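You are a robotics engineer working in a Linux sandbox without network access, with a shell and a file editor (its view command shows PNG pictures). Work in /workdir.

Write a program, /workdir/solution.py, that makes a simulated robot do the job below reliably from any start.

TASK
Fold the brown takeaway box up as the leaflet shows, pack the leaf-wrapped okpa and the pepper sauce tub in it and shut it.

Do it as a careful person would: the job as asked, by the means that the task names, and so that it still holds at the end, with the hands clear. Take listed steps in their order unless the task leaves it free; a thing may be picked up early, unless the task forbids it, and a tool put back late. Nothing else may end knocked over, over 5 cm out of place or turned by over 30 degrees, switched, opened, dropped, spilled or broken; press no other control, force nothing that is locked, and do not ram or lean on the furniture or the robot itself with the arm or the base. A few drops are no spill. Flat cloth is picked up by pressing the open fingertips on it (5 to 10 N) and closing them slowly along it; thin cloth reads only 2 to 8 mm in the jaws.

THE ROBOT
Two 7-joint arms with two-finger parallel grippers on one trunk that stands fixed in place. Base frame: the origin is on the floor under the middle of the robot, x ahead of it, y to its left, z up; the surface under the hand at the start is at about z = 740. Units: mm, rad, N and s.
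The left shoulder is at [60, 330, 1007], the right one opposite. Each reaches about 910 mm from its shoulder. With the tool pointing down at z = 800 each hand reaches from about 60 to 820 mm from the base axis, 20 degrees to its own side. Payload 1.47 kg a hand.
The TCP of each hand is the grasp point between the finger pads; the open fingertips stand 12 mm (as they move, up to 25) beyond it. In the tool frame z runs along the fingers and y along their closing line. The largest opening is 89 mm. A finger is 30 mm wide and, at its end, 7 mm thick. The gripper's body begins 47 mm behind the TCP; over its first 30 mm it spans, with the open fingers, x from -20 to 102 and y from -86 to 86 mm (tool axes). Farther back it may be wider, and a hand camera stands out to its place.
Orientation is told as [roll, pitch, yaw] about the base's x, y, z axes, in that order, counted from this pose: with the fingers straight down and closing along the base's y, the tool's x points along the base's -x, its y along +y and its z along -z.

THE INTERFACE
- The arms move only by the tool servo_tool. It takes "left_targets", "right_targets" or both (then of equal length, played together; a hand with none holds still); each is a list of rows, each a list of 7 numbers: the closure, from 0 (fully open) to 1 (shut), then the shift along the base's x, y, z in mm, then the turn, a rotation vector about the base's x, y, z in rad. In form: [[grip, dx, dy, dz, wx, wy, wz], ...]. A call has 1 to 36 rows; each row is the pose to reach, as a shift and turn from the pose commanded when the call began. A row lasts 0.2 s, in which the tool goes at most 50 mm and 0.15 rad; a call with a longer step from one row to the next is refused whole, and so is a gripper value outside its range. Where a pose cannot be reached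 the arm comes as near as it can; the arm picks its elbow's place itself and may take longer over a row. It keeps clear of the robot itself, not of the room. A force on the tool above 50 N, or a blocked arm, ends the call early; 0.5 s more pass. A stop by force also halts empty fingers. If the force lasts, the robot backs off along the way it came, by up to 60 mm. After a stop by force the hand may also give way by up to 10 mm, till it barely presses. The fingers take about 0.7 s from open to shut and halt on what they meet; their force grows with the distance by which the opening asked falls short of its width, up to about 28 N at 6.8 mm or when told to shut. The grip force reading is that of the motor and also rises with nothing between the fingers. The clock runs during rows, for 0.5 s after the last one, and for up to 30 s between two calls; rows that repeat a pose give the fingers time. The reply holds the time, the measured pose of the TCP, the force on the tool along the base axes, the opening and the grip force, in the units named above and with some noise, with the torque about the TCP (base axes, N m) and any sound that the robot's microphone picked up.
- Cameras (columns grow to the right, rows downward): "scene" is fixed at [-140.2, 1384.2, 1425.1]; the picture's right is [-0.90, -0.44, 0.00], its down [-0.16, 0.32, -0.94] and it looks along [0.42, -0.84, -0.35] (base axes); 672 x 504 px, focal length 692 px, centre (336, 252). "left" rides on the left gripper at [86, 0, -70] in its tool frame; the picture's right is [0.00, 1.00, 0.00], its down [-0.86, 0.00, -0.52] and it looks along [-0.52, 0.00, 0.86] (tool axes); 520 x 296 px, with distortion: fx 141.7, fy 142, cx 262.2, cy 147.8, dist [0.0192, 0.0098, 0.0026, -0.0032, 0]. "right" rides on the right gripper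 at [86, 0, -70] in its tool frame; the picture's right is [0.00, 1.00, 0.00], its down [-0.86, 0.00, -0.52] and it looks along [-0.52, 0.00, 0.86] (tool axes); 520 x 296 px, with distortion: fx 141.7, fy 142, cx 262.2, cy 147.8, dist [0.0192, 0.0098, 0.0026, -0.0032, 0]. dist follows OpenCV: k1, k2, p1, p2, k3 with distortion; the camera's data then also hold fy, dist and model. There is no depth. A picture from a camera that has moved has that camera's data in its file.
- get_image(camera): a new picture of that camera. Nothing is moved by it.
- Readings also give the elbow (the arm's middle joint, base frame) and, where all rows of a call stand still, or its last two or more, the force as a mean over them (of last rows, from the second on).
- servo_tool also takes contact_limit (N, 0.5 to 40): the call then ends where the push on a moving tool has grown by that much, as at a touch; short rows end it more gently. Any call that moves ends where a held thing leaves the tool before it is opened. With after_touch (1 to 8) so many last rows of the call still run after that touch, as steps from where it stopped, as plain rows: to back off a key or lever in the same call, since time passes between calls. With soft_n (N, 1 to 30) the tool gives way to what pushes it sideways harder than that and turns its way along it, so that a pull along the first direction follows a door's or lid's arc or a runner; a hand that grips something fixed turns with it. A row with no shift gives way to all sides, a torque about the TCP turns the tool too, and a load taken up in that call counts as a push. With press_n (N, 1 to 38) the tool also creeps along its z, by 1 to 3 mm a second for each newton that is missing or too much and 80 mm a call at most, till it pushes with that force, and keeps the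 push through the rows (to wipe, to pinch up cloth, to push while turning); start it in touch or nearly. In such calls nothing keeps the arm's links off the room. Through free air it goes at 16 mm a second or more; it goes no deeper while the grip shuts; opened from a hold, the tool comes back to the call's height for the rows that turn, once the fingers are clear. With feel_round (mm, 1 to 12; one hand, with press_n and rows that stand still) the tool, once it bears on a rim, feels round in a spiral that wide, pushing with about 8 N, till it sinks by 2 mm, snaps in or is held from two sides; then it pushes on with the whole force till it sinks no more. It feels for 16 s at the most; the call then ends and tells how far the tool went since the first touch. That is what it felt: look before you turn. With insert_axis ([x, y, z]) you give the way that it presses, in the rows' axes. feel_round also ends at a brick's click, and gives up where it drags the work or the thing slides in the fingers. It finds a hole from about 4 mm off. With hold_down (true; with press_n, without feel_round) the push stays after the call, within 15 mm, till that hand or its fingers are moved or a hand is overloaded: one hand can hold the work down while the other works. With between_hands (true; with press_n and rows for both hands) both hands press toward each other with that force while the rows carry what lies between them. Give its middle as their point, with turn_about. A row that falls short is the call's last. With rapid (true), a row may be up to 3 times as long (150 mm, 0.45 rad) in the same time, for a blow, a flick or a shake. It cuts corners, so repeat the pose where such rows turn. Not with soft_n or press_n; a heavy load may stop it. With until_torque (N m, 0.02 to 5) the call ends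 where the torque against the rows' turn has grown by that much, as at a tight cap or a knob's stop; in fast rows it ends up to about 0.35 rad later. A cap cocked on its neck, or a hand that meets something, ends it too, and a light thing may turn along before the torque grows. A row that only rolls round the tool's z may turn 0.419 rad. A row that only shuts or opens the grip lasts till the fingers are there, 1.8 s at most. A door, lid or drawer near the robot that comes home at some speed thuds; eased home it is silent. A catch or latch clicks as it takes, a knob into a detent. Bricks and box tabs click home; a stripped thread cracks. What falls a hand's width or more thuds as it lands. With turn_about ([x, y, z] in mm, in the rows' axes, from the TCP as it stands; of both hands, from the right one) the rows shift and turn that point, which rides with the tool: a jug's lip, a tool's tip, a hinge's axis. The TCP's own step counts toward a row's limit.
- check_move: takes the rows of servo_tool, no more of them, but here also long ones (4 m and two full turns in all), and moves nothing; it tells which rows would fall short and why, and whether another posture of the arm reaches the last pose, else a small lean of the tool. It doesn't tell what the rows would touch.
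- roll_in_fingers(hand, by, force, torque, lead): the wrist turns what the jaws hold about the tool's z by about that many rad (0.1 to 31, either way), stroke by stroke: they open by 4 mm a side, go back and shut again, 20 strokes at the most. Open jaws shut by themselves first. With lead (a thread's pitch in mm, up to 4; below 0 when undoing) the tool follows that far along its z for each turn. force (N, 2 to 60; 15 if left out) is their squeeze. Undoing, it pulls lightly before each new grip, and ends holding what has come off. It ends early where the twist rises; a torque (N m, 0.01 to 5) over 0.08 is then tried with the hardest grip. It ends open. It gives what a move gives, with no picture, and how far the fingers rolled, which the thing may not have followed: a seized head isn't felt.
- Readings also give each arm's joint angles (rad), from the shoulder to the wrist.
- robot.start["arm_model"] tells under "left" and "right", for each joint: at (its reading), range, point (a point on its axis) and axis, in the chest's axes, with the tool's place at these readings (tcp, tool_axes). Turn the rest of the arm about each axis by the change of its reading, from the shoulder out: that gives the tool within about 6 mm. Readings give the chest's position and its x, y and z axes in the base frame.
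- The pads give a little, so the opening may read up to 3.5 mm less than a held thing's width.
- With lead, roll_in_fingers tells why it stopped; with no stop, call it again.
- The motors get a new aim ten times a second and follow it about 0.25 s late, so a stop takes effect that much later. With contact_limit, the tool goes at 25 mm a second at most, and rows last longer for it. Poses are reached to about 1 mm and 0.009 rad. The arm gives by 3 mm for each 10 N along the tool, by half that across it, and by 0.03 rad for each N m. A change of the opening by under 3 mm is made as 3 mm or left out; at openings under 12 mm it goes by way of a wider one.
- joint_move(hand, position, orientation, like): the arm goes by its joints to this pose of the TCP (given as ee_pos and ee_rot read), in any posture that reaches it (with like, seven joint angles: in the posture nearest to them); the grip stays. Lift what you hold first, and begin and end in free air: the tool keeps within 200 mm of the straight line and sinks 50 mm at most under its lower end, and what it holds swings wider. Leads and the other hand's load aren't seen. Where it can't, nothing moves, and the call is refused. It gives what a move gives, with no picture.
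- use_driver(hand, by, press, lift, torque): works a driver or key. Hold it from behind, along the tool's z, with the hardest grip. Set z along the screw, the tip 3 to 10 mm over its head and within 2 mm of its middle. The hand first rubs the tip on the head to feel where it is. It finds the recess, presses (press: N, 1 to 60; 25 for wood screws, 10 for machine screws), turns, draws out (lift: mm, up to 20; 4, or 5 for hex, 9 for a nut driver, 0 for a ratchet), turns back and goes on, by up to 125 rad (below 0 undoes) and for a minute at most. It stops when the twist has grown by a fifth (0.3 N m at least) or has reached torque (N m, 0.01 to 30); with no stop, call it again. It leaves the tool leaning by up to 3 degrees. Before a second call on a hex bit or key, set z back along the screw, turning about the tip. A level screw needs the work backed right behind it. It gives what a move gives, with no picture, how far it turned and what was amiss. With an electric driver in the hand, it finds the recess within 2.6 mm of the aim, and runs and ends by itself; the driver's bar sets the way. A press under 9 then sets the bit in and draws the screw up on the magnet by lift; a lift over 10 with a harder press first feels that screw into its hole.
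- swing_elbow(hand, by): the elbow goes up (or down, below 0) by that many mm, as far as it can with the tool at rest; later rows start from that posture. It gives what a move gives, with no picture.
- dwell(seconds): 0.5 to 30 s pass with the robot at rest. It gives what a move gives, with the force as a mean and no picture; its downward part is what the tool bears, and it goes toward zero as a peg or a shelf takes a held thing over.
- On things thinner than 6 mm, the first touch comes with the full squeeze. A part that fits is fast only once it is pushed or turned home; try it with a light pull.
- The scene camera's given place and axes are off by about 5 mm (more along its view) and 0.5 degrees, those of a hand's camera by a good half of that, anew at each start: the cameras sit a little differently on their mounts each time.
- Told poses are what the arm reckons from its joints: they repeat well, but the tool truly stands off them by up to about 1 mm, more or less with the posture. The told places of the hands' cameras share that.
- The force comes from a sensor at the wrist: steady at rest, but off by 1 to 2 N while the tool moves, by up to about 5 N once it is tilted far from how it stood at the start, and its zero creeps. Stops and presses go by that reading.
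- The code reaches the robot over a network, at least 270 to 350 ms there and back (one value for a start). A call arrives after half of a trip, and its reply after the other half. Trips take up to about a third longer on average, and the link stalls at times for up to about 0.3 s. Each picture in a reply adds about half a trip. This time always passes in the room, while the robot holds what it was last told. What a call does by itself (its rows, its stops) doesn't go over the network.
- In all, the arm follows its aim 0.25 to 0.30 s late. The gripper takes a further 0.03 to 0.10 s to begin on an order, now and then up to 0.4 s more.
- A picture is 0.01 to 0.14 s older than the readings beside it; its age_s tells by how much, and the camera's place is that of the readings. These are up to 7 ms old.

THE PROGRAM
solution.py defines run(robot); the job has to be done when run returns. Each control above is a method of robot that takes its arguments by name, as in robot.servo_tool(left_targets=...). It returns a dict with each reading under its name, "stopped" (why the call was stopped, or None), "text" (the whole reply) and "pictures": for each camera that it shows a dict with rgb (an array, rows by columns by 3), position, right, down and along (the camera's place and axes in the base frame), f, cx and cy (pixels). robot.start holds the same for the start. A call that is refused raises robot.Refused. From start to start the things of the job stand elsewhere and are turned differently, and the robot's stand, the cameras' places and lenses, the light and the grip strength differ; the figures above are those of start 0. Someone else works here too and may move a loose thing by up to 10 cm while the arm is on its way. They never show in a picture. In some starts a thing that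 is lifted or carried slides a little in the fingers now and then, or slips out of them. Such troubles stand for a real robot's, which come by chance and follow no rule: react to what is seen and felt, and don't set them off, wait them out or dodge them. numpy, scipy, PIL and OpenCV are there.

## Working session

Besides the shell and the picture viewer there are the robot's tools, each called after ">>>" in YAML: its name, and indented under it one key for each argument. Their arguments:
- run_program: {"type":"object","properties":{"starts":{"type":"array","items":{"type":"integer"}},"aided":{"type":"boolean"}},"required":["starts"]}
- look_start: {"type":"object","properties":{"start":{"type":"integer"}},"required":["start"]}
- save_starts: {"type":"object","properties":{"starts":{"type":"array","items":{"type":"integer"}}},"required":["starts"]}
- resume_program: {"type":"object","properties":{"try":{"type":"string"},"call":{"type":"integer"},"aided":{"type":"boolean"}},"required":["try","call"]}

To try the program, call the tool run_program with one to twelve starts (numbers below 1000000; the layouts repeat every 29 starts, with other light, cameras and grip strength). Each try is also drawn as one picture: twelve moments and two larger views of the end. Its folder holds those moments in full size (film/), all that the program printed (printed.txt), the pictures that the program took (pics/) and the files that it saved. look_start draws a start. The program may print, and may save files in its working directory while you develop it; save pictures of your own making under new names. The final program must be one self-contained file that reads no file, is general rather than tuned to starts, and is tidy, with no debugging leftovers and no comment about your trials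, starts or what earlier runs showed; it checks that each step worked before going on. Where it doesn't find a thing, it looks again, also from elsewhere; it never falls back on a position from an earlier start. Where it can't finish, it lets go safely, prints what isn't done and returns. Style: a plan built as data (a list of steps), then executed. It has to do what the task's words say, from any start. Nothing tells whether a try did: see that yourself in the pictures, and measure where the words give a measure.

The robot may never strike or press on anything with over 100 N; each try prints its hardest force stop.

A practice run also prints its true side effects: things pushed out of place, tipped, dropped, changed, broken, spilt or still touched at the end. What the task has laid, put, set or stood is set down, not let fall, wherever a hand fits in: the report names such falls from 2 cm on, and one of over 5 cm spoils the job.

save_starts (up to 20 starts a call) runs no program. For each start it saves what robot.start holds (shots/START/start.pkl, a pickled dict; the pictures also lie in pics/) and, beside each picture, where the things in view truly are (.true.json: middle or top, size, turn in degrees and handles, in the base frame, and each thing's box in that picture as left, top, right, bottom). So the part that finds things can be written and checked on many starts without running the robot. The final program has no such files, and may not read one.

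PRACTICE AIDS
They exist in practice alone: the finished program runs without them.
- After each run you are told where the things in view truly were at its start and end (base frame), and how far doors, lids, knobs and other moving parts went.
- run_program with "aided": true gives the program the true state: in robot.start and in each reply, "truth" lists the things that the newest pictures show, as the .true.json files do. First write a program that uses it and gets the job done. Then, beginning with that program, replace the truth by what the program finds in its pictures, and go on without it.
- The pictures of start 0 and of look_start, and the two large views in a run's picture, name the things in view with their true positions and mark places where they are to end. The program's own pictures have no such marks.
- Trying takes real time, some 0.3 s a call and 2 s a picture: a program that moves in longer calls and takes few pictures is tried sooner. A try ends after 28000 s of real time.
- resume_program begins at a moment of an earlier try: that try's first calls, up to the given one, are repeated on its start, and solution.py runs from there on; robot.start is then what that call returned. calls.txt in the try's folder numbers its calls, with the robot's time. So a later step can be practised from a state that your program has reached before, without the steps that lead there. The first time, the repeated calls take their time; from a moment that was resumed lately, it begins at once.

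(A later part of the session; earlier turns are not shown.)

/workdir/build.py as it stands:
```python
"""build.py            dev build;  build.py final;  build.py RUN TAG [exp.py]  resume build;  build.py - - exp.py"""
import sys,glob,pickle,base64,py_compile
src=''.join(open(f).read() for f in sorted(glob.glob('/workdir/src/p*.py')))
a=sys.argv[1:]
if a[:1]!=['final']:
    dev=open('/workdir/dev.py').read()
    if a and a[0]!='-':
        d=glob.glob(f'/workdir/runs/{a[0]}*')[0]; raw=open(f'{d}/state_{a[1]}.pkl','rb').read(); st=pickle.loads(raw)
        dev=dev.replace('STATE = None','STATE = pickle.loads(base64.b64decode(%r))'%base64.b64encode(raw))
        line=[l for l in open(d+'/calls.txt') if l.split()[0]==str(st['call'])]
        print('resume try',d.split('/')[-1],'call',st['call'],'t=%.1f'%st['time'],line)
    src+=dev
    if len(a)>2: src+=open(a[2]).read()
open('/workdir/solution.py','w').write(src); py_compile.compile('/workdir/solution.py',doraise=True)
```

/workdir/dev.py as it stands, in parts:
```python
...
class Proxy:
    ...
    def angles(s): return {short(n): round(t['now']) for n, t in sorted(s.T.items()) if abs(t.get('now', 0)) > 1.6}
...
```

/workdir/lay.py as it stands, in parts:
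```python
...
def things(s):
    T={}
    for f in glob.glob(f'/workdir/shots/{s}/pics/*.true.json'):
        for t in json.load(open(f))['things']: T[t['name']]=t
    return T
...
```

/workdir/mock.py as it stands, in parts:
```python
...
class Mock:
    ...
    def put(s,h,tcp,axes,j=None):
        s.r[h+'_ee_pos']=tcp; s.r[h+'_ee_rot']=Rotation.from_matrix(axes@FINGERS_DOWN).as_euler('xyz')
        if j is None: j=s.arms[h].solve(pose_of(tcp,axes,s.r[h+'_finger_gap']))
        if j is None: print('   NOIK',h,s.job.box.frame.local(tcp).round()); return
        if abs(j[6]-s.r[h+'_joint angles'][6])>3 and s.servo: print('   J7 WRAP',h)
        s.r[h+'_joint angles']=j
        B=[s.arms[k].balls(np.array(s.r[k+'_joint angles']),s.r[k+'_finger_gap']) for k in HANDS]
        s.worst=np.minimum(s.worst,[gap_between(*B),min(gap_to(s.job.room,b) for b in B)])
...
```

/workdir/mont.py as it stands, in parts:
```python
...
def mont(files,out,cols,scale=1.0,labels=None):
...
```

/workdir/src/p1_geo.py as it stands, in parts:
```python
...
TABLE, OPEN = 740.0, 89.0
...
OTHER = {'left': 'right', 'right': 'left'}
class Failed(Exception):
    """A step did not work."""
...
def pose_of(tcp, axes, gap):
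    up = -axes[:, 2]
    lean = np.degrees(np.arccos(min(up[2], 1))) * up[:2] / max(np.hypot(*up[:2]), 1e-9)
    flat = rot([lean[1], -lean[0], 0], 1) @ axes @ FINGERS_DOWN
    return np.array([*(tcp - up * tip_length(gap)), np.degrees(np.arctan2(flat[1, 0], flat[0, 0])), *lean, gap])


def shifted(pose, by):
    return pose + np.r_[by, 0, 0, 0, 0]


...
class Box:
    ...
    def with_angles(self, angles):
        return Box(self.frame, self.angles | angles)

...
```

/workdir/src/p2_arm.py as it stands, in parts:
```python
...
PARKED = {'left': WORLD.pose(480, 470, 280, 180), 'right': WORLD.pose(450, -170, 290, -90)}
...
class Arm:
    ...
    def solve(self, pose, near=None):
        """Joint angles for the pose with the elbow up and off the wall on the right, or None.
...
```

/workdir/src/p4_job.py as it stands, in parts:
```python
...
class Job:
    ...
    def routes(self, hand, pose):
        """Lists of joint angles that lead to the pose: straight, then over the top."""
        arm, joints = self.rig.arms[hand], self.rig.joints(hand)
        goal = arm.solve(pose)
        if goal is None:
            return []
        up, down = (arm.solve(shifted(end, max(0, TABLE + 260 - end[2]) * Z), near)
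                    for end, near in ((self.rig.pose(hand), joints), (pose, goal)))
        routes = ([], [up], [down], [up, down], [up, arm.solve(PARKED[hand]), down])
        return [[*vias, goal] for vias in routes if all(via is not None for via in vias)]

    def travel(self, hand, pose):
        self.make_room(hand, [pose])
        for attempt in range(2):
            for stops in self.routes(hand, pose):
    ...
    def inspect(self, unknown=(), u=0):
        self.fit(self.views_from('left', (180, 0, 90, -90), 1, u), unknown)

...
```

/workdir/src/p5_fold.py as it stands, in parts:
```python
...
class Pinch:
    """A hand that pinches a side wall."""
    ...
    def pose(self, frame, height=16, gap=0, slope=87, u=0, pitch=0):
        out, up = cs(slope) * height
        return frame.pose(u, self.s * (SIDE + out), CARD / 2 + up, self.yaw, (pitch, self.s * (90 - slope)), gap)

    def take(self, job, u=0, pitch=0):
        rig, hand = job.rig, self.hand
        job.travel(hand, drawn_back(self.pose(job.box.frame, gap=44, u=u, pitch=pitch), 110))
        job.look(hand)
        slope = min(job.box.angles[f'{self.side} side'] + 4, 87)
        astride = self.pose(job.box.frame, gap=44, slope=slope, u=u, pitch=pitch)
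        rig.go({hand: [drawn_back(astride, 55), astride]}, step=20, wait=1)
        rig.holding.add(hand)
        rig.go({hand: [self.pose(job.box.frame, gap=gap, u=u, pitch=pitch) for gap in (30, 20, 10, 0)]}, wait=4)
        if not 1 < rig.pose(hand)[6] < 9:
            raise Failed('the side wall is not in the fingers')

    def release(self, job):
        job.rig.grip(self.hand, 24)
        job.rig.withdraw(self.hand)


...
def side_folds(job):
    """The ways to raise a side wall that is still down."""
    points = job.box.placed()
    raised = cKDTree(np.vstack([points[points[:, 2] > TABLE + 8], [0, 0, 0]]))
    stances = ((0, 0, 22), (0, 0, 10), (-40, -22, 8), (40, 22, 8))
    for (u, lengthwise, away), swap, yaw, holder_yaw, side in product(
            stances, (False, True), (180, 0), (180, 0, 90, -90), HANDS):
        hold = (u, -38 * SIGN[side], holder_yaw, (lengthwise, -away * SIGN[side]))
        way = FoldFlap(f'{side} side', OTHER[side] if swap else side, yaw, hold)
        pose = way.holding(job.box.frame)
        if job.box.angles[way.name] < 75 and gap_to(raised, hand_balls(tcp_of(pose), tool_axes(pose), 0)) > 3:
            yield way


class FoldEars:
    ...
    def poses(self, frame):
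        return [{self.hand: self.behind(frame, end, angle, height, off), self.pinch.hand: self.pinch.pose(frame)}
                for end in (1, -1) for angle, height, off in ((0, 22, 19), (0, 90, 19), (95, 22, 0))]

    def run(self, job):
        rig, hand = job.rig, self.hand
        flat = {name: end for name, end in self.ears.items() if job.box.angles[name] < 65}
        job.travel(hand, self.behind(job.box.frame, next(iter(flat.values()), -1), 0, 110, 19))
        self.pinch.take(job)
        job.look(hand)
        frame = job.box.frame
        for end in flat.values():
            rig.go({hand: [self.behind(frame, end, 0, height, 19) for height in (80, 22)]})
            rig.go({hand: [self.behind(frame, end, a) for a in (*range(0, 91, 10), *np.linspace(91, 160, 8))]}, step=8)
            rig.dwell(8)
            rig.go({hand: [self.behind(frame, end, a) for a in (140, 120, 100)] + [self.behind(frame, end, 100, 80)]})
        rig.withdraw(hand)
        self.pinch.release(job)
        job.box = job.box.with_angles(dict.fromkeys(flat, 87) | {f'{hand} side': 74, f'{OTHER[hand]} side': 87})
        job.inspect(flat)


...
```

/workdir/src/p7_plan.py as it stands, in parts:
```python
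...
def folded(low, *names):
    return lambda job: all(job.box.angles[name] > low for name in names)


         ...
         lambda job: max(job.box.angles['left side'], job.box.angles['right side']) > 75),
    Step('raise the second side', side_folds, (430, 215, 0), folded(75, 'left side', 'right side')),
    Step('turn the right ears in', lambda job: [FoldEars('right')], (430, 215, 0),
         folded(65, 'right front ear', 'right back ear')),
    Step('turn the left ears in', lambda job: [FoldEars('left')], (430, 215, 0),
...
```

```bash
cd /workdir && cat rect.py mont.py M B lay.py kin.py | head -120; ls runs/049_start20 runs/049_start20/pics runs/003_start10/pics runs/004_start10/pics
```

```text
import numpy as np, json, cv2
from PIL import Image, ImageDraw
def load(path):
    c=json.load(open(path+'.json')); c['rgb']=np.array(Image.open(path+'.png').convert('RGB')); return c
def project(c,P):
    d=np.asarray(P,float)-np.array(c['position']); z=d@np.array(c['along']); z=np.where(z<1,np.nan,z)
    x=d@np.array(c['right'])/z; y=d@np.array(c['down'])/z
    if 'dist' in c:
        k1,k2,p1,p2,k3=c['dist']; r=x*x+y*y; s=1+k1*r+k2*r*r+k3*r**3
        x,y=x*s+2*p1*x*y+p2*(r+2*x*x), y*s+p1*(r+2*y*y)+2*p2*x*y
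    return np.stack([c['f']*x+c['cx'],c.get('fy',c['f'])*y+c['cy']],-1)
def rectify(c,o,psi,ur,vr,s,z=743):
    u=np.arange(ur[1],ur[0],-1/s); v=np.arange(vr[1],vr[0],-1/s)
    V,U=np.meshgrid(v,u); a=np.radians(psi)
    P=np.stack([o[0]+U*np.cos(a)-V*np.sin(a),o[1]+U*np.sin(a)+V*np.cos(a),U*0+z],-1)
    q=np.nan_to_num(project(c,P),nan=-10).astype(np.float32)-0.5
    return cv2.remap(c['rgb'],q[...,0],q[...,1],cv2.INTER_CUBIC)
import sys
from PIL import Image, ImageDraw
def mont(files,out,cols,scale=1.0,labels=None):
    ims=[Image.open(f).convert('RGB') if isinstance(f,str) else f for f in files]
    ims=[i.resize((int(i.width*scale),int(i.height*scale)),Image.LANCZOS) for i in ims]
    w=max(i.width for i in ims);h=max(i.height for i in ims)
    rows=(len(ims)+cols-1)//cols
    M=Image.new('RGB',(w*cols,h*rows))
    for k,i in enumerate(ims):
        M.paste(i,((k%cols)*w,(k//cols)*h))
        if labels: ImageDraw.Draw(M).text(((k%cols)*w+3,(k//cols)*h+3),str(labels[k]),fill=(255,255,0))
    M.save(out)
./L | sed -E 's/ (LBE|RBE|LFE|RFE|LS|RS|FW|IW|WT)=(8[3-9]|9[0-6])//g' | cut -c1-250
#!/bin/bash
cd /workdir; cat lib0.py kin.py steps.py e.py > solution.py; python3 -m py_compile solution.py
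import json,glob,numpy as np
def things(s):
    T={}
    for f in glob.glob(f'/workdir/shots/{s}/pics/*.true.json'):
        for t in json.load(open(f))['things']: T[t['name']]=t
    return T
def poly(t):
    a=np.radians(t['yaw']); M=np.array([[np.cos(a),-np.sin(a)],[np.sin(a),np.cos(a)]]); w,d=t['size'][:2]
    return np.array(t['centre'][:2])+(np.array([[-1,-1],[1,-1],[1,1],[-1,1]])*[w/2,d/2])@M.T
if __name__=='__main__':
  for s in range(29):
    T=things(s); b=T['brown takeaway box']; o=f"{s:2d} box {b['centre'][0]:.0f},{b['centre'][1]:.0f},{b['yaw']+90:.0f}"
    for n in ('serving board','box leaflet'):
        if n in T:
            p=poly(T[n]); p=p[np.argsort(-p[:,1])[:2]]; o+=f" | {n[-5:]} "+' '.join('%d,%d'%tuple(x) for x in p)
    for n in ('leaf-wrapped okpa','pepper sauce tub'):
        if n in T: o+=" | %d,%d,%d"%(*T[n]['centre'][:2],T[n]['yaw'])
    print(o,[n for n in T if not n.startswith(('brown','serving','box','leaf','pepper'))])
class Arm:
    def __init__(s,start,h):
        m=start['arm_model'][h]; c=np.array(start['chest position']); s.h=h; s.side=1 if h=='left' else -1
        s.at=np.array(m['at']); s.lo,s.hi=np.array(m['range']).T
        s.pt=np.array(m['point'])+c; s.ax=np.array(m['axis']); s.ax/=np.linalg.norm(s.ax,axis=1)[:,None]
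        s.tcp=np.array(m['tcp'])+c; s.R=np.array(m['tool_axes']).T
    def fk(s,j):
        M=np.eye(3); t=np.zeros(3); P=np.zeros((7,3)); A=np.zeros((7,3))
        for i in range(7):
            P[i]=M@s.pt[i]+t; a=A[i]=M@s.ax[i]; d=j[i]-s.at[i]
            K=np.array([[0,-a[2],a[1]],[a[2],0,-a[0]],[-a[1],a[0],0]]); T=np.eye(3)+np.sin(d)*K+(1-np.cos(d))*K@K
            t=T@(t-P[i])+P[i]; M=T@M
        return M@s.tcp+t,M@s.R,P,A
    def ik(s,q,swivel=0,seed=None):
        """joints for pose q with the elbow swung outward by swivel degrees"""
        p,R=tcp(q),axes(q); sh=s.pt[0]
        d=p-R[:,2]*247-sh; az=np.arctan2(d[1],d[0]); out=np.array([-np.sin(az),np.cos(az),0])*s.side
        n=out*np.cos(np.radians(swivel))-np.cross(d/np.linalg.norm(d),out*s.side)*np.sin(np.radians(swivel))
        best=None
        for j in ([seed] if seed is not None else s.seeds(q,az,np.hypot(*d[:2]),swivel)):
            j=np.array(j,float)
            for it in range(60):
                e,M,P,A=s.fk(j)
                err=np.r_[(p-e)/200,Rot.from_matrix(R@M.T).as_rotvec(),-(P[3]-sh)@n/200]
                if np.abs(err).max()<2e-3: break
                J=np.vstack([np.cross(A,e-P).T/200,A.T,np.cross(A,P[3]-P)@n/200*(np.arange(7)<3)])
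                dj=J.T@np.linalg.solve(J@J.T+1e-3*np.eye(7),err); j+=dj*min(1,0.4/np.abs(dj).max())
            else: continue
            j[[0,2,4,6]]=(j[[0,2,4,6]]+np.pi)%(2*np.pi)-np.pi
            m=min((j-s.lo).min(),(s.hi-j).min())
            if m>0 and abs(j[2])<1.9 and P[3][2]>sh[2] and (best is None or min(m,0.5)>min(best[0],0.5)): best=(m,j)
        return None if best is None else best[1]
    def seeds(s,q,az,r,swivel):
        j7=s.side*np.radians(q[3])-s.side*az+s.j7off
        return [[-s.side*az+a,b,c,d,0,1.3,j7] for a,b,c,d in ((0,0.5,0,1.7),(-0.8,0.5,0.8,2),(0.8,-0.5,-0.8,2.2),(1.5,-0.5,-1.5,2.2))]
    j7off=-3.14
    def balls(s,j,gap):
        e,M,P,A=s.fk(j); H=hand_balls(gap); out=[np.c_[e+H[:,:3]@M.T,H[:,3]]]
        for a,b,r,n in ((P[0]-[0,0,267],P[0],68,5),(P[0],P[3],68,6),(P[3],P[4],58,8),(P[4],e-M[:,2]*247,55,2)):
            out.append(np.c_[np.linspace(a,b,n),np.full(n,r)])
        return np.vstack(out)
def hand_balls(gap):
    t=tiplen(gap); g=gap/2
    B=[(0,0,-205,48),(0,0,-165,42),(0,0,-70,28),(94,0,-78,21),(68,0,-98,11),(48,0,-112,11)]
    for k in (-1,1):
        B+=[(0,k*12,-125,37),(0,k*24,-97,33),(0,k*38,-70,25),(0,k*(g+26),t-61,17),(0,k*(g+61)/2,-68,20),(0,k*(g+9),t-38,16)]
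        B+=[(x,k*(g+5),t-z,8) for x in (-8,8) for z in (8,20)]
    return np.array(B,float)
def clearance(A,B): return (np.linalg.norm(A[:,None,:3]-B[None,:,:3],axis=2)-A[:,None,3]-B[None,:,3]).min()
ARMS={'arm_model': {'left': {'at': [1.39173, -0.66619, -0.78051, 2.09858, -0.44855, 1.55125, -2.40245], 'range': [[-3.05433, 3.05433], [-2.02458, 2.05949], [-3.05433, 3.05433], [-0.05236, 3.15905], [-3.05433, 3.05433], [-1.65806, 3.10669], [-3.05433, 3.05433]], 'point': [[60.0, 330.0, 0.0], [60.0, 330.0, 0.0], [27.7, 508.2, 230.4], [69.3, 485.9, 253.4], [346.2, 279.6, 317.5], [346.2, 279.6, 317.5], [402.5, 228.2, 220.7]], 'axis': [[0.0, 0.0, -1.0], [0.984, 0.1782, 0.0], [0.1101, -0.6081, -0.7862], [0.6006, 0.671, -0.4349], [-0.7396, 0.6728, 0.0166], [0.6729, 0.7397, -0.0014], [-0.0012, 0.003, 1.0]], 'slides': [False, False, False, False, False, False, False], 'tcp': [402.7, 227.7, 70.9], 'tool_axes': [[-1.0, -0.001, -0.0012], [-0.001, 1.0, -0.003], [0.0012, -0.003, -1.0]]}, 'right': {'at': [0.51749, 0.00925, 0.07784, 1.83975, -0.00052, 1.29277, -2.54591], 'range': [[-3.05433, 3.05433], [-2.02458, 2.05949], [-3.05433, 3.05433], [-0.05236, 3.15905], [-3.05433, 3.05433], [-1.65806, 3.10669], [-3.05433, 3.05433]], 'point': [[60.0, -330.0, 0.0], [60.0, -330.0, 0.0], [62.4, -328.7, 293.0], [105.8, -299.2, 292.5], [396.1, -102.6, 273.0], [396.1, -102.6, 273.0], [459.0, -59.9, 176.0]], 'axis': [[0.0, 0.0, 1.0], [-0.4947, 0.8691, 0.0], [0.0081, 0.0046, 1.0], [-0.5608, 0.828, 0.0007], [0.796, 0.5394, -0.2746], [-0.5609, 0.8279, 0.0002], [-0.0002, 0.0001, -1.0]], 'slides': [False, False, False, False, False, False, False], 'tcp': [459.0, -59.9, 26.2], 'tool_axes': [[-1.0, 0.0002, 0.0002], [0.0002, 1.0, 0.0001], [-0.0002, 0.0001, -1.0]]}}, 'chest position': [0.1, -0.0, 1006.9]}
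runs/003_start10/pics:
000_left.json
000_left.png
000_right.json
000_right.png
000_scene.json
000_scene.png

runs/004_start10/pics:
000_left.json
000_left.png
000_right.json
000_right.png
000_scene.json
000_scene.png
002_right.json
002_right.png
003_left.json
003_left.png
005_right.json
005_right.png
008_left.json
008_left.png
009_scene.json
009_scene.png
011_right.json
011_right.png
014_right.json
014_right.png
016_right.json
016_right.png
017_scene.json
017_scene.png

runs/049_start20:
calls.txt
film
film.png
log.txt
pics
printed.txt
solution.py
state_2.pkl
state_3.pkl
state_end.pkl

runs/049_start20/pics:
121_left.json
121_left.png
127_left.json
127_left.png
130_right.json
130_right.png
149_left.json
149_left.png
152_left.json
152_left.png
159_left.json
159_left.png
166_right.json
166_right.png
169_left.json
169_left.png
```

```bash
cd /workdir && python3 -c "
from mont import mont
mont(['runs/004_start10/pics/0%s_right.png'%k for k in ('11','14')],'v/m.png',1,2.0)"
```

```text
(no output)
```

View /workdir/v/m.png

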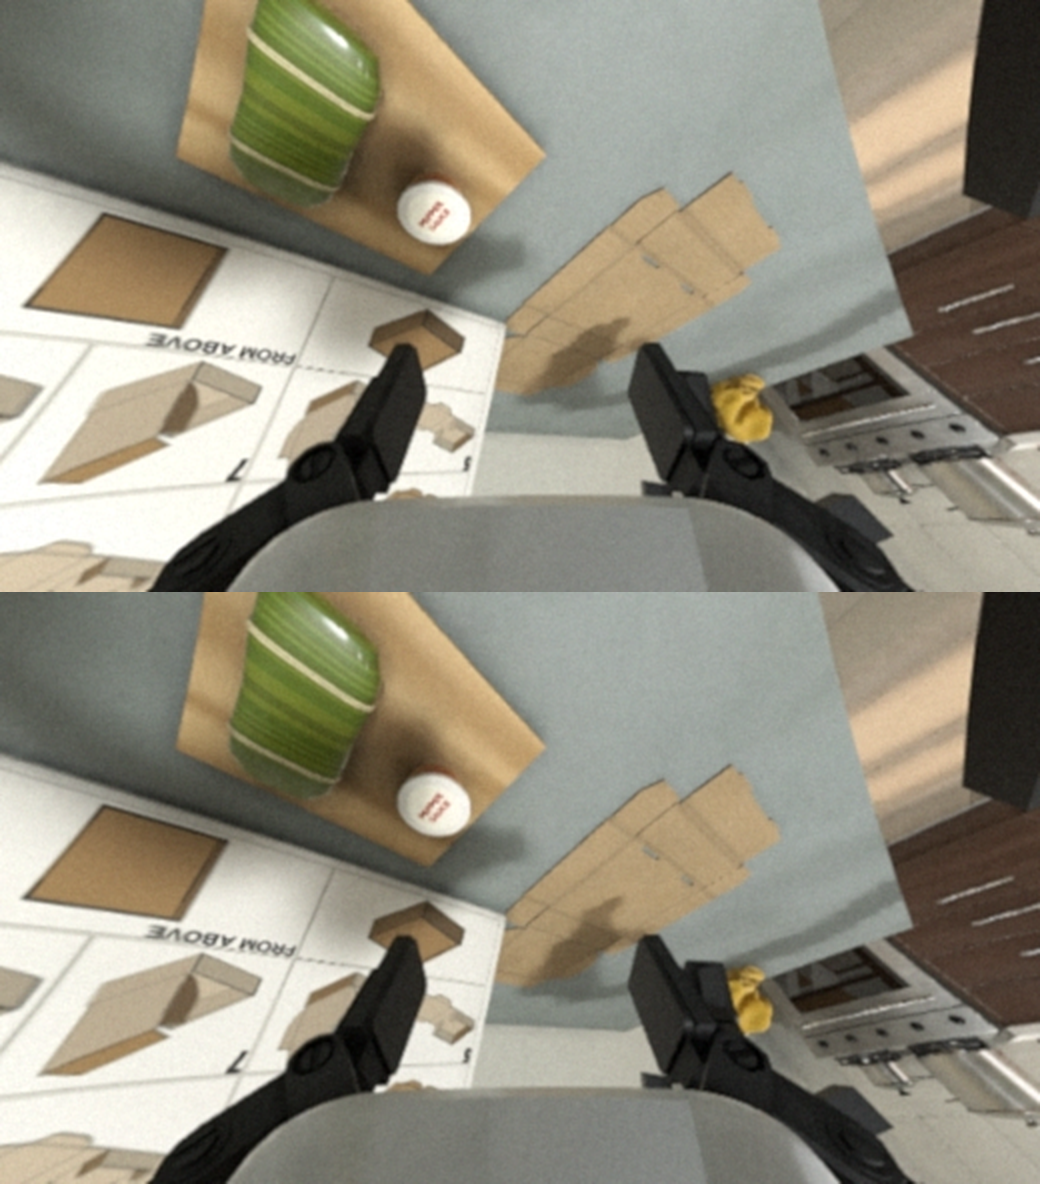

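```bash
cd /workdir && python3 - <<'E'
import re
def sub(f,a,b,n=1):
    s=open(f).read(); assert a in s,(f,a); open(f,'w').write(s.replace(a,b) if n==0 else s.replace(a,b,n))
sub('src/p4_job.py','''        if goal is None:
            return []
        up, down = (arm.solve(shifted(end, max(0, TABLE + 260 - end[2]) * Z), near)
                    for end, near in ((self.rig.pose(hand), joints), (pose, goal)))
        routes = ([], [up], [down], [up, down], [up, arm.solve(PARKED[hand]), down])
        return [[*vias, goal] for vias in routes if all(via is not None for via in vias)]
''','''        if goal is None:
            return
        yield [goal]
        for height, goal in ((260, goal), (360, goal), (260, arm.solve(pose, joints))):
            up, down = (arm.solve(shifted(end, max(0, TABLE + height - end[2]) * Z), near)
                        for end, near in ((self.rig.pose(hand), joints), (pose, goal)))
            for vias in ([up], [down], [up, down], [up, arm.solve(PARKED[hand]), down]):
                if all(stop is not None for stop in (*vias, goal)):
                    yield [*vias, goal]
''')
sub('src/p5_fold.py','(0, 22, 19), (0, 90, 19)','(0, 22, 28), (0, 90, 28)')
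sub('src/p5_fold.py','0, 110, 19))','0, 110, 28))')
sub('src/p5_fold.py','0, height, 19)','0, height, 28)')
sub('src/p5_fold.py','''        job.box = job.box.with_angles(dict.fromkeys(flat, 87) | {f'{hand} side': 74, f'{OTHER[hand]} side': 87})
        job.inspect(flat)''','''        job.box = job.box.with_angles(dict.fromkeys(flat, 87) | {f'{hand} side': 74})
        upright = Pinch(hand, hand, 180)
        upright.take(job)
        upright.release(job)
        job.inspect(flat)''')
sub('src/p5_fold.py','''            raise Failed('the side wall is not in the fingers')
''','''            raise Failed('the side wall is not in the fingers')
        job.box = job.box.with_angles({f'{self.side} side': 87})
''')
sub('src/p5_fold.py','job.box.angles[way.name] < 75','job.box.angles[way.name] < 65')
sub('src/p7_plan.py','> 75)','> 65)'); sub('src/p7_plan.py','folded(75,','folded(65,')
sub('mock.py',"j=s.arms[h].solve(pose_of(tcp,axes,s.r[h+'_finger_gap']))","j=s.arms[h].solve(pose_of(tcp,axes,s.r[h+'_finger_gap']),np.array(s.r[h+'_joint angles']))")
E
timeout 500 python3 mock.py 0 1 4 6 11 14 20 23 25; python3 build.py 049 end
```

```text
0 492,151,9 l>l y180 h180/22 | 430,215,0 r>r y180 h-90/22 <ll> | 430,215,0 | 450,215,0 <ll> | 485,205,10 <ll> | worst [15. 53.] J 38 2s
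1 605,177,121 r>l y180 h90/10 | 430,215,0 r>r y180 h-90/22 <ll> | 430,215,0 | 450,215,0 <ll> | 485,205,10 <ll> | worst [15. 99.] J 39 2s
4 435,120,60 r>r y180 h0/22 | 430,215,0 l>l y180 h90/22 <lr> | 430,215,0 | 450,215,0 <ll> | 485,205,10 <ll> | worst [15. 99.] J 39 2s
6 364,241,-9 l>l y180 h180/22 | 430,255,0 r>r y180 h-90/23 <ll> | 410,215,10 <ll> | 430,255,0 <ll> | 485,225,10 <ll> | worst [11. 15.] J 39 4s
11 401,245,-4 l>l y180 h180/22 | 401,245,-4 r>r y180 h-90/23 | 401,245,-4 | 450,215,0 <ll> | 485,225,10 <ll> | worst [11. 17.] J 38 2s
14 521,270,-6 l>l y180 h180/22 | 430,215,0 r>r y180 h-90/22 <ll> | 430,215,0 | 450,235,0 <ll> | 485,205,10 <ll> | worst [15. 32.] J 38 2s
20 411,222,31 r>r y180 h180/22 | 430,215,0 l>l y180 h90/22 <lr> | 430,235,0 <ll> | 450,215,0 <ll> | 485,205,10 <ll> | worst [15. 24.] J 40 2s
23 443,226,-15 l>l y180 h180/22 | 443,226,-15 r>r y180 h-90/22 | 443,226,-15 | 443,226,-15 | 485,205,10 <ll> | worst [15. 41.] J 35 1s
25 392,147,3 l>l y180 h180/22 | 430,215,0 r>r y180 h-90/22 <ll> | 430,235,0 <ll> | 450,215,0 <ll> | 485,205,10 <ll> | worst [15. 34.] J 39 2s
resume try 049_start20 call 146 t=355.6 ['146 355.6 s servo_tool\n']
```

>>> resume_program:
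  try: "049_start20"
  call: 146
  aided: true

```text
start 20: the program ran to its end; ended at 472 s after 49 calls; force stops 0; side effects: none; picture: runs/050_start20/film.png
truly, at the start (base frame, mm): brown takeaway box middle [411.0, 222.0, 741.0], turned -59.0 degrees; leaf-wrapped okpa middle [367.0, -87.0, 765.0], turned -25.0 degrees; brown takeaway box inside top [412.0, 223.0, 743.0], turned -59.0 degrees; pepper sauce tub middle [326.0, -164.0, 764.0], turned -28.0 degrees; serving board middle [347.0, -124.0, 744.0], turned -28.0 degrees; brown takeaway box right front ear middle [383.0, 69.0, 741.0], turned to -0.0 degrees (shut 90.0, open 0.0); box leaflet middle [703.0, -167.0, 873.0], turned -86.0 degrees; brown takeaway box right side middle [471.0, 122.0, 741.0], turned to 0.0 degrees (shut 90.0, open 0.0); brown takeaway box front wall middle [323.0, 170.0, 741.0], turned to -0.0 degrees (shut 90.0, open 0.0); brown takeaway box back wall middle [498.0, 275.0, 741.0], turned to -0.0 degrees (shut 90.0, open 0.0); brown takeaway box left side middle [350.0, 322.0, 741.0], turned to 0.0 degrees (shut 90.0, open 0.0); brown takeaway box wall top middle [299.0, 155.0, 741.0], turned to -0.0 degrees (shut 90.0, open 0.0); brown takeaway box left front ear middle [263.0, 269.0, 741.0], turned to -0.0 degrees (shut 90.0, open 0.0); brown takeaway box left back ear middle [437.0, 374.0, 741.0], turned to 0.0 degrees (shut 90.0, open 0.0); brown takeaway box inner wall middle [275.0, 140.0, 741.0], turned to -0.0 degrees (shut 90.0, open 0.0); brown takeaway box right back ear middle [557.0, 175.0, 741.0], turned to 0.0 degrees (shut 90.0, open 0.0)
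truly, at the end (base frame, mm): brown takeaway box middle [486.0, 206.0, 741.0], turned -81.0 degrees; leaf-wrapped okpa middle [367.0, -87.0, 765.0], turned -25.0 degrees; brown takeaway box inside top [488.0, 206.0, 743.0], turned -81.0 degrees; pepper sauce tub middle [326.0, -164.0, 764.0], turned -28.0 degrees; brown takeaway box wall top middle [414.0, 194.0, 792.0], turned to 84.2 degrees (shut 90.0, open 0.0); brown takeaway box inner wall middle [418.0, 195.0, 768.0], turned to 94.9 degrees (shut 90.0, open 0.0); brown takeaway box front wall middle [411.0, 194.0, 767.0], turned to 89.4 degrees (shut 90.0, open 0.0); brown takeaway box right side middle [501.0, 115.0, 767.0], turned to 89.0 degrees (shut 90.0, open 0.0); brown takeaway box left side middle [472.0, 297.0, 767.0], turned to 89.0 degrees (shut 90.0, open 0.0); brown takeaway box right back ear middle [570.0, 154.0, 767.0], turned to 88.5 degrees (shut 90.0, open 0.0); brown takeaway box left back ear middle [550.0, 281.0, 767.0], turned to 87.2 degrees (shut 90.0, open 0.0); brown takeaway box back wall middle [587.0, 222.0, 742.0], turned to 0.0 degrees (shut 90.0, open 0.0); brown takeaway box lid middle [682.0, 237.0, 742.0], turned to -0.0 degrees (shut 90.0, open 0.0); brown takeaway box right lid wing middle [702.0, 133.0, 742.0], turned to 0.1 degrees (shut 90.0, open 0.0); brown takeaway box left lid wing middle [668.0, 343.0, 742.0], turned to 0.1 degrees (shut 90.0, open 0.0); serving board middle [347.0, -124.0, 744.0], turned -28.0 degrees
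truly, parts that move: brown takeaway box right front ear turns from 90 (shut) to 0 (open) degrees: -0 at the start, -8.8 to 150 on the way, 89.6 at the end; brown takeaway box right side turns from 90 (shut) to 0 (open) degrees: 0 at the start, 0 to 89 on the way, 89 at the end; brown takeaway box front wall turns from 90 (shut) to 0 (open) degrees: -0 at the start, -0 to 90.5 on the way, 89.4 at the end; brown takeaway box back wall turns from 90 (shut) to 0 (open) degrees: -0 at the start, -0 to 0.3 on the way, 0 at the end; brown takeaway box left side turns from 90 (shut) to 0 (open) degrees: 0 at the start, 0 to 89 on the way, 89 at the end; brown takeaway box wall top turns from 90 (shut) to 0 (open) degrees: -0 at the start, -0 to 84.9 on the way, 84.2 at the end; brown takeaway box left front ear turns from 90 (shut) to 0 (open) degrees: -0 at the start, -17.9 to 149.4 on the way, 89.6 at the end; brown takeaway box left back ear turns from 90 (shut) to 0 (open) degrees: 0 at the start, -17.9 to 151.3 on the way, 87.2 at the end
t=472 {'FW': 89, 'IW': 95, 'LBE': 87, 'LFE': 90, 'LS': 89, 'RBE': 88, 'RFE': 90, 'RS': 89, 'WT': 84}
```

```bash
cd /workdir && ./L | cut -c1-180
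```

```text
/workdir/runs/050_start20/
== step 4 raise the front wall and lock it call 146 t=354 {'LBE': 87, 'LFE': 88, 'LS': 75, 'RBE': 89, 'RFE': 86, 'RS': 86}
   chose [485. 205.  10.] RollFront{'hand': 'right', 'yaw': -90, 'hold': (35, 0, 90, (22, 0))} room 15 0.0s
   chose via [468. 210.   5.] Pinch{'hand': 'left', 'side': 'left', 'yaw': 180} room 15 0.0s
147 J l:83,57,359.9 g0 LBE=87 LFE=88 LS=75 RBE=89 RFE=86 RS=86 box=449,216,741,0,t0 j[-1.4  0.4  1.7  1.6 -0.3  1.6  0.3]
148 J l:1,97,126.6 g0 j[-1.8  0.5  1.9  2.4 -0.6  1.   0.5]
149 s l:1,96,127.5 g44
   fit l err 1.4,-1.5,-0.2 share [0.98] doubt 0.4 
151 s l:1,92,16.4 g44
152 s l:2,92,17.8 g3 F-1,1,3 LS=87
153 s l:1,92,18.1 g3 box=484,205,742,10,t0
154 s l:1,92,18.7 g24
155 s l:1,94,130.3 g24
   fit l err 0.3,-1.5,-0.1 share [0.97] doubt 0.5 
157 J r:-166,-1,100.8 g0 j[ 0.5  0.5  0.7  1.8 -0.5  0.9 -0.3]
158 s r:-165,-1,102.0 g44
159 J l:35,-1,109.8 g24 j[-0.6  0.7  1.   1.7 -0.3  1.4 -0.9]
160 s l:35,-1,110.4 g0
   fit rl err -0.4,-0.9,-0.2 share [0.89 0.95] doubt 0.4 
163 s l:35,-1,6.0 g0
164 P l:36,-1,3.1 g0 F-8,8,31
165 P l:36,-1,3.0 g0 F-3,3,31
   fit r err -0.1,-0.4,-0.3 share [0.96] doubt 0.5 
167 s r:-166,0,7.3 g44
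168 s r:-167,1,3.4 g44
169 s r:-167,1,2.3 g44 F-1,1,2
170 P r:-157,1,15.2 g45 F-10,0,1 FW=3 IW=4 WT=4
171 s r:-120,1,50.8 g44 F-4,1,4 FW=0 IW=63 WT=18 box=487,205,741,10,t0
172 s r:-162,-0,104.3 g44 IW=29 WT=6
   fit r err 0.1,-1.3,-0.8 share [0.98] doubt 1.0  IW 27/29
174 s r:-208,2,6.1 g0
175 s r:-85,-0,74.0 g42 F-2,0,2 FW=66 IW=62 WT=17
176 s r:-67,0,58.3 g45 F-1,-0,3 FW=79 IW=73 RFE=88
177 s r:-56,-0,47.4 g46 F-1,0,4 FW=90 IW=78 LFE=90 RFE=90
178 s r:-57,0,40.3 g43 F-1,-0,3 IW=90
179 s r:-58,0,34.6 g40 F-0,0,3 IW=102
180 s r:-61,0,29.5 g34 F-1,1,4 IW=116
181 s r:-63,-1,23.5 g30 IW=126 j[ 0.5  0.8  0.6  1.5 -0.6  1.  -0.4] stopped in row 4 (right hand): the held thing left the tool; the commanded pose is now the measured one
182 s r:-66,-1,22.8 g23 F1,-2,6 WT=26
183 s r:-69,-2,21.8 g17 F1,-7,1 WT=40
184 s r:-71,2,33.9 g14 F1,-5,-0 IW=122 RS=88 WT=48
185 P r:-72,5,24.3 g11 F-10,-14,36 IW=108 WT=70
186 P r:-73,6,22.7 g10 F-10,-12,36 IW=98 LS=89 WT=82 j[-0.2  1.2  1.   2.  -0.5  0.1 -1. ] heard: click, click
187 s r:-71,7,25.1 g19 F-3,3,8 IW=94 WT=85
188 s r:-69,-35,107.8 g19
189 s l:46,1,114.4 g0
190 J r:-67,-36,260.0 g19 j[-0.5  0.4  1.3  2.   0.8  0.6 -1.6]
191 J r:-93,-366,288.4 g19 j[ 1.  -0.2 -0.6  2.  -0.1  1.3 -1.1]
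192 s r:-95,-366,290.1 g0
193 J l:-15,-3,157.5 g0 j[-1.3  0.5  1.8  2.2 -0.5  1.1  0.9]
194 s l:-14,-3,170.0 g89
   fit l err 1.1,-2.2,0.3 share [1.] doubt 0.9 
== end call 195 t=472 {'FW': 89, 'IW': 95, 'LBE': 87, 'LFE': 90, 'LS': 89, 'RBE': 88, 'RFE': 90, 'RS': 89, 'WT': 84}
```

```bash
cd /workdir && for r in 043 044; do echo == $r; awk '/^def (run|item|lg|fold_wing|wing|pack)/{p=1} p' runs/${r}_start20/solution.py | tail -42 | cut -c1-220; done; cut -c1-170 runs/045_start20/log.txt | head -40; python3 - <<'E'
from lay import things
import numpy as np
for s in range(0,29,2):
    T=things(s)
    try:
        o,t,b=T['leaf-wrapped okpa'],T['pepper sauce tub'],T['serving board']; a=np.radians(o['yaw']); d=np.array(t['centre'][:2])-o['centre'][:2]
        print(s,o['size'],t['size'],b['size'],np.round([d@[np.cos(a),np.sin(a)],d@[-np.sin(a),np.cos(a)]]),o['yaw']-b['yaw'],o['centre'][2],t['centre'][2])
    except KeyError as e: print(s,'-')
E
```

```text
== 043
def item(b,name):
    b.last={**b.last,'truth':b.r.get_image(camera='right')['truth']}; t=truth(b.last)[name]; return t
def run(robot):
    b=start(robot); F=true_frame(b.last); rep(b,F,'start')
    fold_flap(b,'left',F,(205,-87),(0,-1),43,180,162); release(b,'right',130); F=true_frame(b.last); rep(b,F,'rwing')
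    b.go(left=F(260,150,170,yaw=180))
    hold2(b,'right',F(200,-45,0,yaw=-90,lean=(-30,-5)),30); F=true_frame(b.last); rep(b,F,'hold')
    fold_flap(b,'left',F,(205,87),(0,1),43,180,162); release(b,'right',130); F=true_frame(b.last); rep(b,F,'lwing')
    b.go(left=F(260,150,170,yaw=180))
    vee_front(b,F); F=true_frame(b.last); rep(b,F,'vee'); crease_back(b,F,0)
    F=true_frame(b.last)
    jm(b,'left',F(330,0,200,yaw=90,lean=(50,0))); b.go(left=[F(310,0,70,yaw=90,lean=(65,0)),F(270,0,35,yaw=90,lean=(68,0)),lid_push(F,22,0,68,0,115,-6)],step=15); rep(b,F,'under')
    way=[lid_push(F,bw,l,lean,gap,s,-4) for bw,l,lean,s,gap in [(35,3,62,100,0),(50,5,55,85,0),(65,6,50,72,0),(80,8,45,72,0),(88,15,40,72,0),(90,25,40,72,0)]]
    b.go(left=way,step=10,turn=4,wait=1); dwell(b,9); rep(b,F,'up')
    b.go(left=way[-2:0:-1]+[F(260,0,110,yaw=90,lean=(55,0)),F(330,0,200,yaw=90,lean=(50,0))],step=15); rep(b,F,'off')
    b.go(right=[up(b.q['right'],30),F(-100,0,170,yaw=-90,gap=80)]); rep(b,F,'free')
    G=Frame((367,-87),-25); b.go(right=G(0,0,150,yaw=0,gap=80),wait=2); t=item(b,'leaf-wrapped okpa'); log(t)
    b.go(right=G(0,0,14,yaw=0,gap=80),wait=2)
    for g in (62,59,56,53,50,47,44):
        r=b.go(right=G(0,0,14,yaw=0,gap=g),wait=4); log(g,r['right_finger_gap'],r['right_finger_force'],r['right_ft_force'])
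        if r['right_finger_gap']-g>1.2: break
    b.pic('right')
== 044
def item(b,name):
    b.last={**b.last,'truth':b.r.get_image(camera='right')['truth']}; t=truth(b.last)[name]; return t
def lg(b,t):
    r=b.last; log(t,r['right_finger_gap'],r['right_finger_force'],r['right_ft_force'],r['right_ee_pos'][2])
def run(robot):
    b=start(robot); F=Frame((455,107),86)
    G=Frame((367,-87),-25); b.go(right=G(0,0,14,yaw=0,gap=56),wait=3); b.go(right=G(0,0,14,yaw=0,gap=48.5),wait=4); lg(b,'grip')
    b.go(right=G(0,0,120,yaw=0,gap=48.5),wait=3); lg(b,'lift')
    b.go(right=[F(30,8,120,yaw=-90,gap=48.5),F(30,8,14,yaw=-90,gap=48.5)],wait=3); lg(b,'over')
    b.go(right=F(30,8,4,yaw=-90,gap=48.5),step=3,contact_limit=2); lg(b,'down'); q=b.q['right'].copy(); q[6]=60
    b.go(right=q,wait=3); b.go(right=up(q,120)); 
    G=Frame((326,-164),-94); b.go(right=[G(0,0,130,gap=80),G(0,0,14,gap=80)],wait=2)
    for g in (59,56,53,50,47,44):
        r=b.go(right=G(0,0,14,yaw=0,gap=g),wait=4); lg(b,g)
        if r['right_finger_gap']-g>1.2: break
    b.go(right=G(0,0,120,gap=g),wait=3); lg(b,'lift')
    b.go(right=[F(-27,-20,120,yaw=-180,gap=g),F(-27,-20,14,yaw=-180,gap=g)],wait=3); lg(b,'over')
    b.go(right=F(-27,-20,4,yaw=-180,gap=g),step=3,contact_limit=2); lg(b,'down'); q=b.q['right'].copy(); q[6]=62
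    b.go(right=q,wait=3); b.go(right=[up(q,120),F(-110,0,130,yaw=-180,lean=(-25,0),gap=50)]); F=true_frame(b.last); rep(b,F,'packed')
    R=lambda u,w,lean=25: F(u-15*cs(lean)[0],0,w-15*cs(lean)[1],yaw=-180,lean=(-lean,0),gap=50)
    b.go(right=[R(-90,80),R(-90,42),R(-79,42)],step=15); rep(b,F,'stop')
    way=[lid_push(F,bw,l,lean,gap,s,-4) for bw,l,lean,s,gap in [(40,5,55,100,0),(50,8,55,85,0),(65,10,50,72,0),(80,12,45,72,0),(88,18,40,72,0),(90,30,40,72,30)]]
    b.go(left=[F(260,0,110,yaw=90,lean=(55,0))]+way,step=10,turn=4,wait=1); rep(b,F,'up')
    b.go(left=lid_push(F,90,45,38,70,72,-4),step=10,turn=4,wait=1); rep(b,F,'45')
    b.go(left=lid_vee(F,58),step=5,turn=4,wait=2); rep(b,F,'vee58')
    b.go(right=[R(-105,50),R(-105,85)],step=15); rep(b,F,'away')
    b.go(left=lid_vee(F,66),step=5,turn=4,wait=2); rep(b,F,'vee66'); b.pic('right')
    T=lambda l,phi,r,d: R(*(flap_pt(l,phi,r)+[d,0]))
    for phi,d in ((74,-4),(85,0),(95,2),(104,4)):
        b.go(right=T(66,phi,22,d),step=3,wait=2); rep(b,F,f'phi{phi}')
    for l in (70,74,77):
        b.go(right=T(l,104,18,4),left=lid_vee(F,l+1),step=3,wait=2); rep(b,F,f'both{l}')
    b.go(right=[R(-85,80),R(-190,130)],step=10,wait=1); rep(b,F,'free')
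    for l in (82,86,90,93):
        b.go(left=lid_vee(F,l),step=3,wait=2); rep(b,F,f'vee{l}')
    dwell(b,9); rep(b,F,'dwell'); q=b.q['left'].copy()
    for d in (6,15,60):
        b.go(left=q+np.r_[-axes(q)[:,2]*d,0,0,0,0],step=5,wait=3); rep(b,F,f'up{d}')
    dwell(b,15); b.pic('left'); rep(b,F,'dwell')
stop l:338.1,0.2,199.5 F0.3,-0.3,0.8 r:-93.1,-0.7,35.0 F0.5,0.3,0.3 c392 BW=42 FW=89 IW=93 LBE=89 LLW=90 LS=89 L=9 LF=74 RBE=88 RS=89 WT=86 box=455,107,741,-4,t0 
up l:56.4,0.1,106.7 F1.1,-0.2,1.7 r:-93.2,-0.4,35.3 F-0.8,0.3,0.3 c142 BW=90 FW=89 IW=93 LBE=90 LLW=90 LS=89 L=28 LF=74 RBE=90 RLW=95 RS=89 WT=86 box=455,106,741,-4,t0 
45 l:56.7,1.0,83.9 F1.2,-0.2,1.8 r:-93.1,-0.4,35.5 F-0.7,0.4,0.3 c122 BW=90 FW=90 IW=93 LBE=90 LLW=90 LS=89 L=42 LF=74 RBE=90 RLW=95 RS=89 WT=86 box=455,106,741,-4,t0 
vee58 l:48.3,0.2,66.2 F1.4,0.7,0.9 r:-93.1,-0.3,35.4 F-0.8,0.3,0.4 c107 BW=90 FW=90 IW=93 LBE=90 LLW=90 LS=89 L=56 LF=74 RBE=90 RLW=95 RS=89 WT=86 box=455,106,741,-4,t0 
away l:48.3,-0.0,66.3 F1.3,0.2,1.0 r:-119.1,-0.5,78.3 F-0.1,0.5,0.1 c120 BW=90 FW=89 IW=93 LBE=90 LLW=90 LS=89 L=56 LF=74 RBE=90 RLW=95 RS=89 WT=86 box=455,106,741,-4,t0 
vee66 l:45.8,0.4,61.5 F0.7,0.1,1.2 r:-119.1,-0.3,78.1 F0.3,0.3,0.3 c113 BW=90 FW=89 IW=93 LBE=90 LLW=90 LS=89 L=64 LF=74 RBE=90 RLW=95 RS=89 WT=86 box=455,105,741,-4,t0 
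phi74 l:45.7,0.3,61.5 F0.7,-0.6,0.8 r:-87.6,-0.7,87.3 F0.2,-0.1,0.3 c83 BW=90 FW=89 IW=93 LBE=90 LLW=90 LS=89 L=64 LF=75 RBE=90 RLW=95 RS=89 WT=86 box=455,105,741,-4,t0 
phi85 l:45.9,0.2,61.6 F1.9,-0.1,1.2 r:-80.5,-0.4,84.6 F-0.8,0.2,0.5 c76 BW=90 FW=89 IW=93 LBE=90 LLW=90 LS=89 L=64 LF=91 RBE=90 RLW=95 RS=89 WT=86 box=455,105,741,-4,t0 
phi95 l:45.9,0.2,61.7 F1.6,0.0,1.6 r:-75.3,-0.6,82.8 F-2.0,0.9,0.4 c71 BW=90 FW=89 IW=93 LBE=90 LLW=90 LS=89 L=64 LF=103 RBE=90 RLW=95 RS=89 WT=86 box=455,105,741,-4,t0 
phi104 l:45.9,0.2,62.0 F1.9,0.0,2.2 r:-69.9,-0.4,81.6 F-2.0,-0.0,0.4 c66 BW=88 FW=89 IW=93 LBE=89 LLW=90 LS=89 L=66 LF=110 RBE=89 RLW=95 RS=89 WT=86 box=455,105,741,-4,t0
both70 l:43.8,-0.2,59.9 F1.8,0.4,4.4 r:-71.8,-0.3,75.6 F-1.7,0.2,-0.7 c63 BW=86 FW=89 IW=93 LBE=89 LLW=90 LS=89 L=72 LF=109 RBE=89 RLW=95 RS=89 WT=86 box=455,105,741,-4,t
both74 l:43.7,-0.2,57.0 F2.2,0.2,3.5 r:-73.9,-0.6,66.1 F-2.5,-0.4,-0.8 c64 BW=86 FW=89 IW=93 LBE=89 LLW=90 LS=89 L=78 LF=106 RBE=89 RLW=95 RS=89 WT=86 box=455,105,741,-4,
both77 l:43.2,-0.1,55.3 F1.7,0.5,3.4 r:-74.4,-0.6,58.9 F-2.6,0.2,-0.4 c64 BW=86 FW=89 IW=93 LBE=89 LLW=90 LS=89 L=80 LF=108 RBE=89 RLW=95 RS=89 WT=86 box=455,105,741,-4,t
free l:43.3,-0.1,54.9 F1.5,0.6,1.5 r:-204.0,-0.5,122.9 F0.4,0.3,0.1 c183 BW=87 FW=89 IW=93 LBE=89 LLW=90 LS=89 L=80 LF=93 RBE=89 RLW=95 RS=89 WT=86 box=455,105,741,-4,t0 
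vee82 l:42.9,0.4,52.0 F1.0,-0.2,1.6 r:-203.9,-0.6,122.9 F0.4,0.1,0.1 c177 BW=89 FW=89 IW=93 LBE=90 LLW=90 LS=89 L=82 LF=94 RBE=90 RLW=95 RS=89 WT=86 box=455,105,741,-4,t0
vee86 l:41.9,0.4,49.6 F0.1,-0.1,1.3 r:-203.8,-0.6,122.9 F0.4,0.3,0.2 c172 BW=89 FW=89 IW=94 LBE=90 LLW=90 LS=89 L=86 LF=93 RBE=90 RLW=95 RS=89 WT=86 box=455,105,741,-4,t0
vee90 l:42.2,0.1,47.8 F0.5,-0.2,0.6 r:-204.0,-0.6,122.9 F0.4,0.3,0.2 c169 BW=89 FW=89 IW=94 LBE=90 LLW=90 LS=89 L=90 LF=90 RBE=90 RLW=95 RS=89 WT=86 box=455,105,741,-4,t0
vee93 l:41.7,-0.1,45.5 F-0.6,-0.0,2.8 r:-204.0,-0.6,122.9 F0.5,0.2,0.2 c165 BW=89 FW=89 IW=94 LBE=90 LLW=90 LS=90 L=93 LF=87 RBE=90 RLW=95 RS=90 WT=86 box=455,105,741,-4,
dwell l:41.8,-0.2,45.5 F-0.2,0.2,2.8 r:-204.0,-0.6,122.9 F0.6,0.3,0.1 c166 BW=89 FW=89 IW=94 LBE=90 LLW=90 LS=90 L=93 LF=87 RBE=90 RLW=95 RS=90 WT=86 box=455,105,741,-4,t
up6 l:42.8,0.3,50.7 F0.2,-0.3,-0.2 r:-203.9,-0.6,122.9 F0.4,0.4,0.1 c165 BW=88 FW=89 IW=94 LBE=89 LLW=90 LS=90 L=93 LF=87 RBE=89 RLW=95 RS=90 WT=86 box=455,105,741,-4,t0 
up15 l:44.1,0.4,59.4 F0.1,-0.6,-0.2 r:-203.9,-0.6,122.9 F0.6,0.2,0.2 c167 BW=88 FW=89 IW=94 LBE=89 LLW=90 LS=90 L=93 LF=87 RBE=89 RLW=95 RS=90 WT=86 box=455,105,741,-4,t0
up60 l:49.1,0.4,104.0 F0.3,-0.2,-0.5 r:-203.9,-0.6,122.9 F0.4,0.2,0.3 c175 BW=88 FW=89 IW=94 LBE=89 LLW=90 LS=90 L=93 LF=87 RBE=89 RLW=95 RS=90 WT=86 box=455,105,741,-4,t
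dwell l:49.1,0.3,104.0 F0.1,-0.4,-0.6 r:-203.9,-0.6,122.9 F0.5,0.4,0.3 c175 BW=88 FW=89 IW=94 LBE=89 LLW=90 LS=90 L=93 LF=87 RBE=89 RLW=95 RS=90 WT=86 box=455,105,741,-4,
0 [115.0, 53.0, 32.0] [53.0, 53.0, 31.0] [170.0, 180.0, 9.0] [ -4. -87.] 3.0 765.0 764.0
2 [115.0, 53.0, 32.0] [53.0, 53.0, 31.0] [170.0, 180.0, 9.0] [ -5. -88.] 3.0 765.0 764.0
4 [115.0, 53.0, 32.0] [53.0, 53.0, 31.0] [170.0, 180.0, 9.0] [ -4. -87.] 3.0 765.0 764.0
6 [115.0, 53.0, 32.0] [53.0, 53.0, 31.0] [170.0, 180.0, 9.0] [ -4. -87.] 3.0 765.0 764.0
8 [115.0, 53.0, 32.0] [53.0, 53.0, 31.0] [170.0, 180.0, 9.0] [ -5. -87.] 3.0 765.0 764.0
10 [115.0, 53.0, 32.0] [53.0, 53.0, 31.0] [170.0, 180.0, 9.0] [ -4. -87.] 3.0 765.0 764.0
12 [115.0, 53.0, 32.0] [53.0, 53.0, 31.0] [170.0, 180.0, 9.0] [ -5. -88.] 3.0 765.0 764.0
14 [115.0, 53.0, 32.0] [53.0, 53.0, 31.0] [170.0, 180.0, 9.0] [ -4. -87.] 3.0 765.0 764.0
16 -
18 [115.0, 53.0, 32.0] [53.0, 53.0, 31.0] [170.0, 180.0, 9.0] [ -5. -87.] 3.0 765.0 764.0
20 [115.0, 53.0, 32.0] [53.0, 53.0, 31.0] [170.0, 180.0, 9.0] [ -5. -87.] 3.0 765.0 764.0
22 [115.0, 53.0, 32.0] [53.0, 53.0, 31.0] [170.0, 180.0, 9.0] [ -4. -87.] 3.0 765.0 764.0
24 [115.0, 53.0, 32.0] [53.0, 53.0, 31.0] [170.0, 180.0, 9.0] [ -5. -86.] 3.0 765.0 764.0
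26 [115.0, 53.0, 32.0] [53.0, 53.0, 31.0] [170.0, 180.0, 9.0] [ -4. -87.] 3.0 765.0 764.0
28 [115.0, 53.0, 32.0] [53.0, 53.0, 31.0] [170.0, 180.0, 9.0] [ -5. -87.] 3.0 765.0 764.0
```

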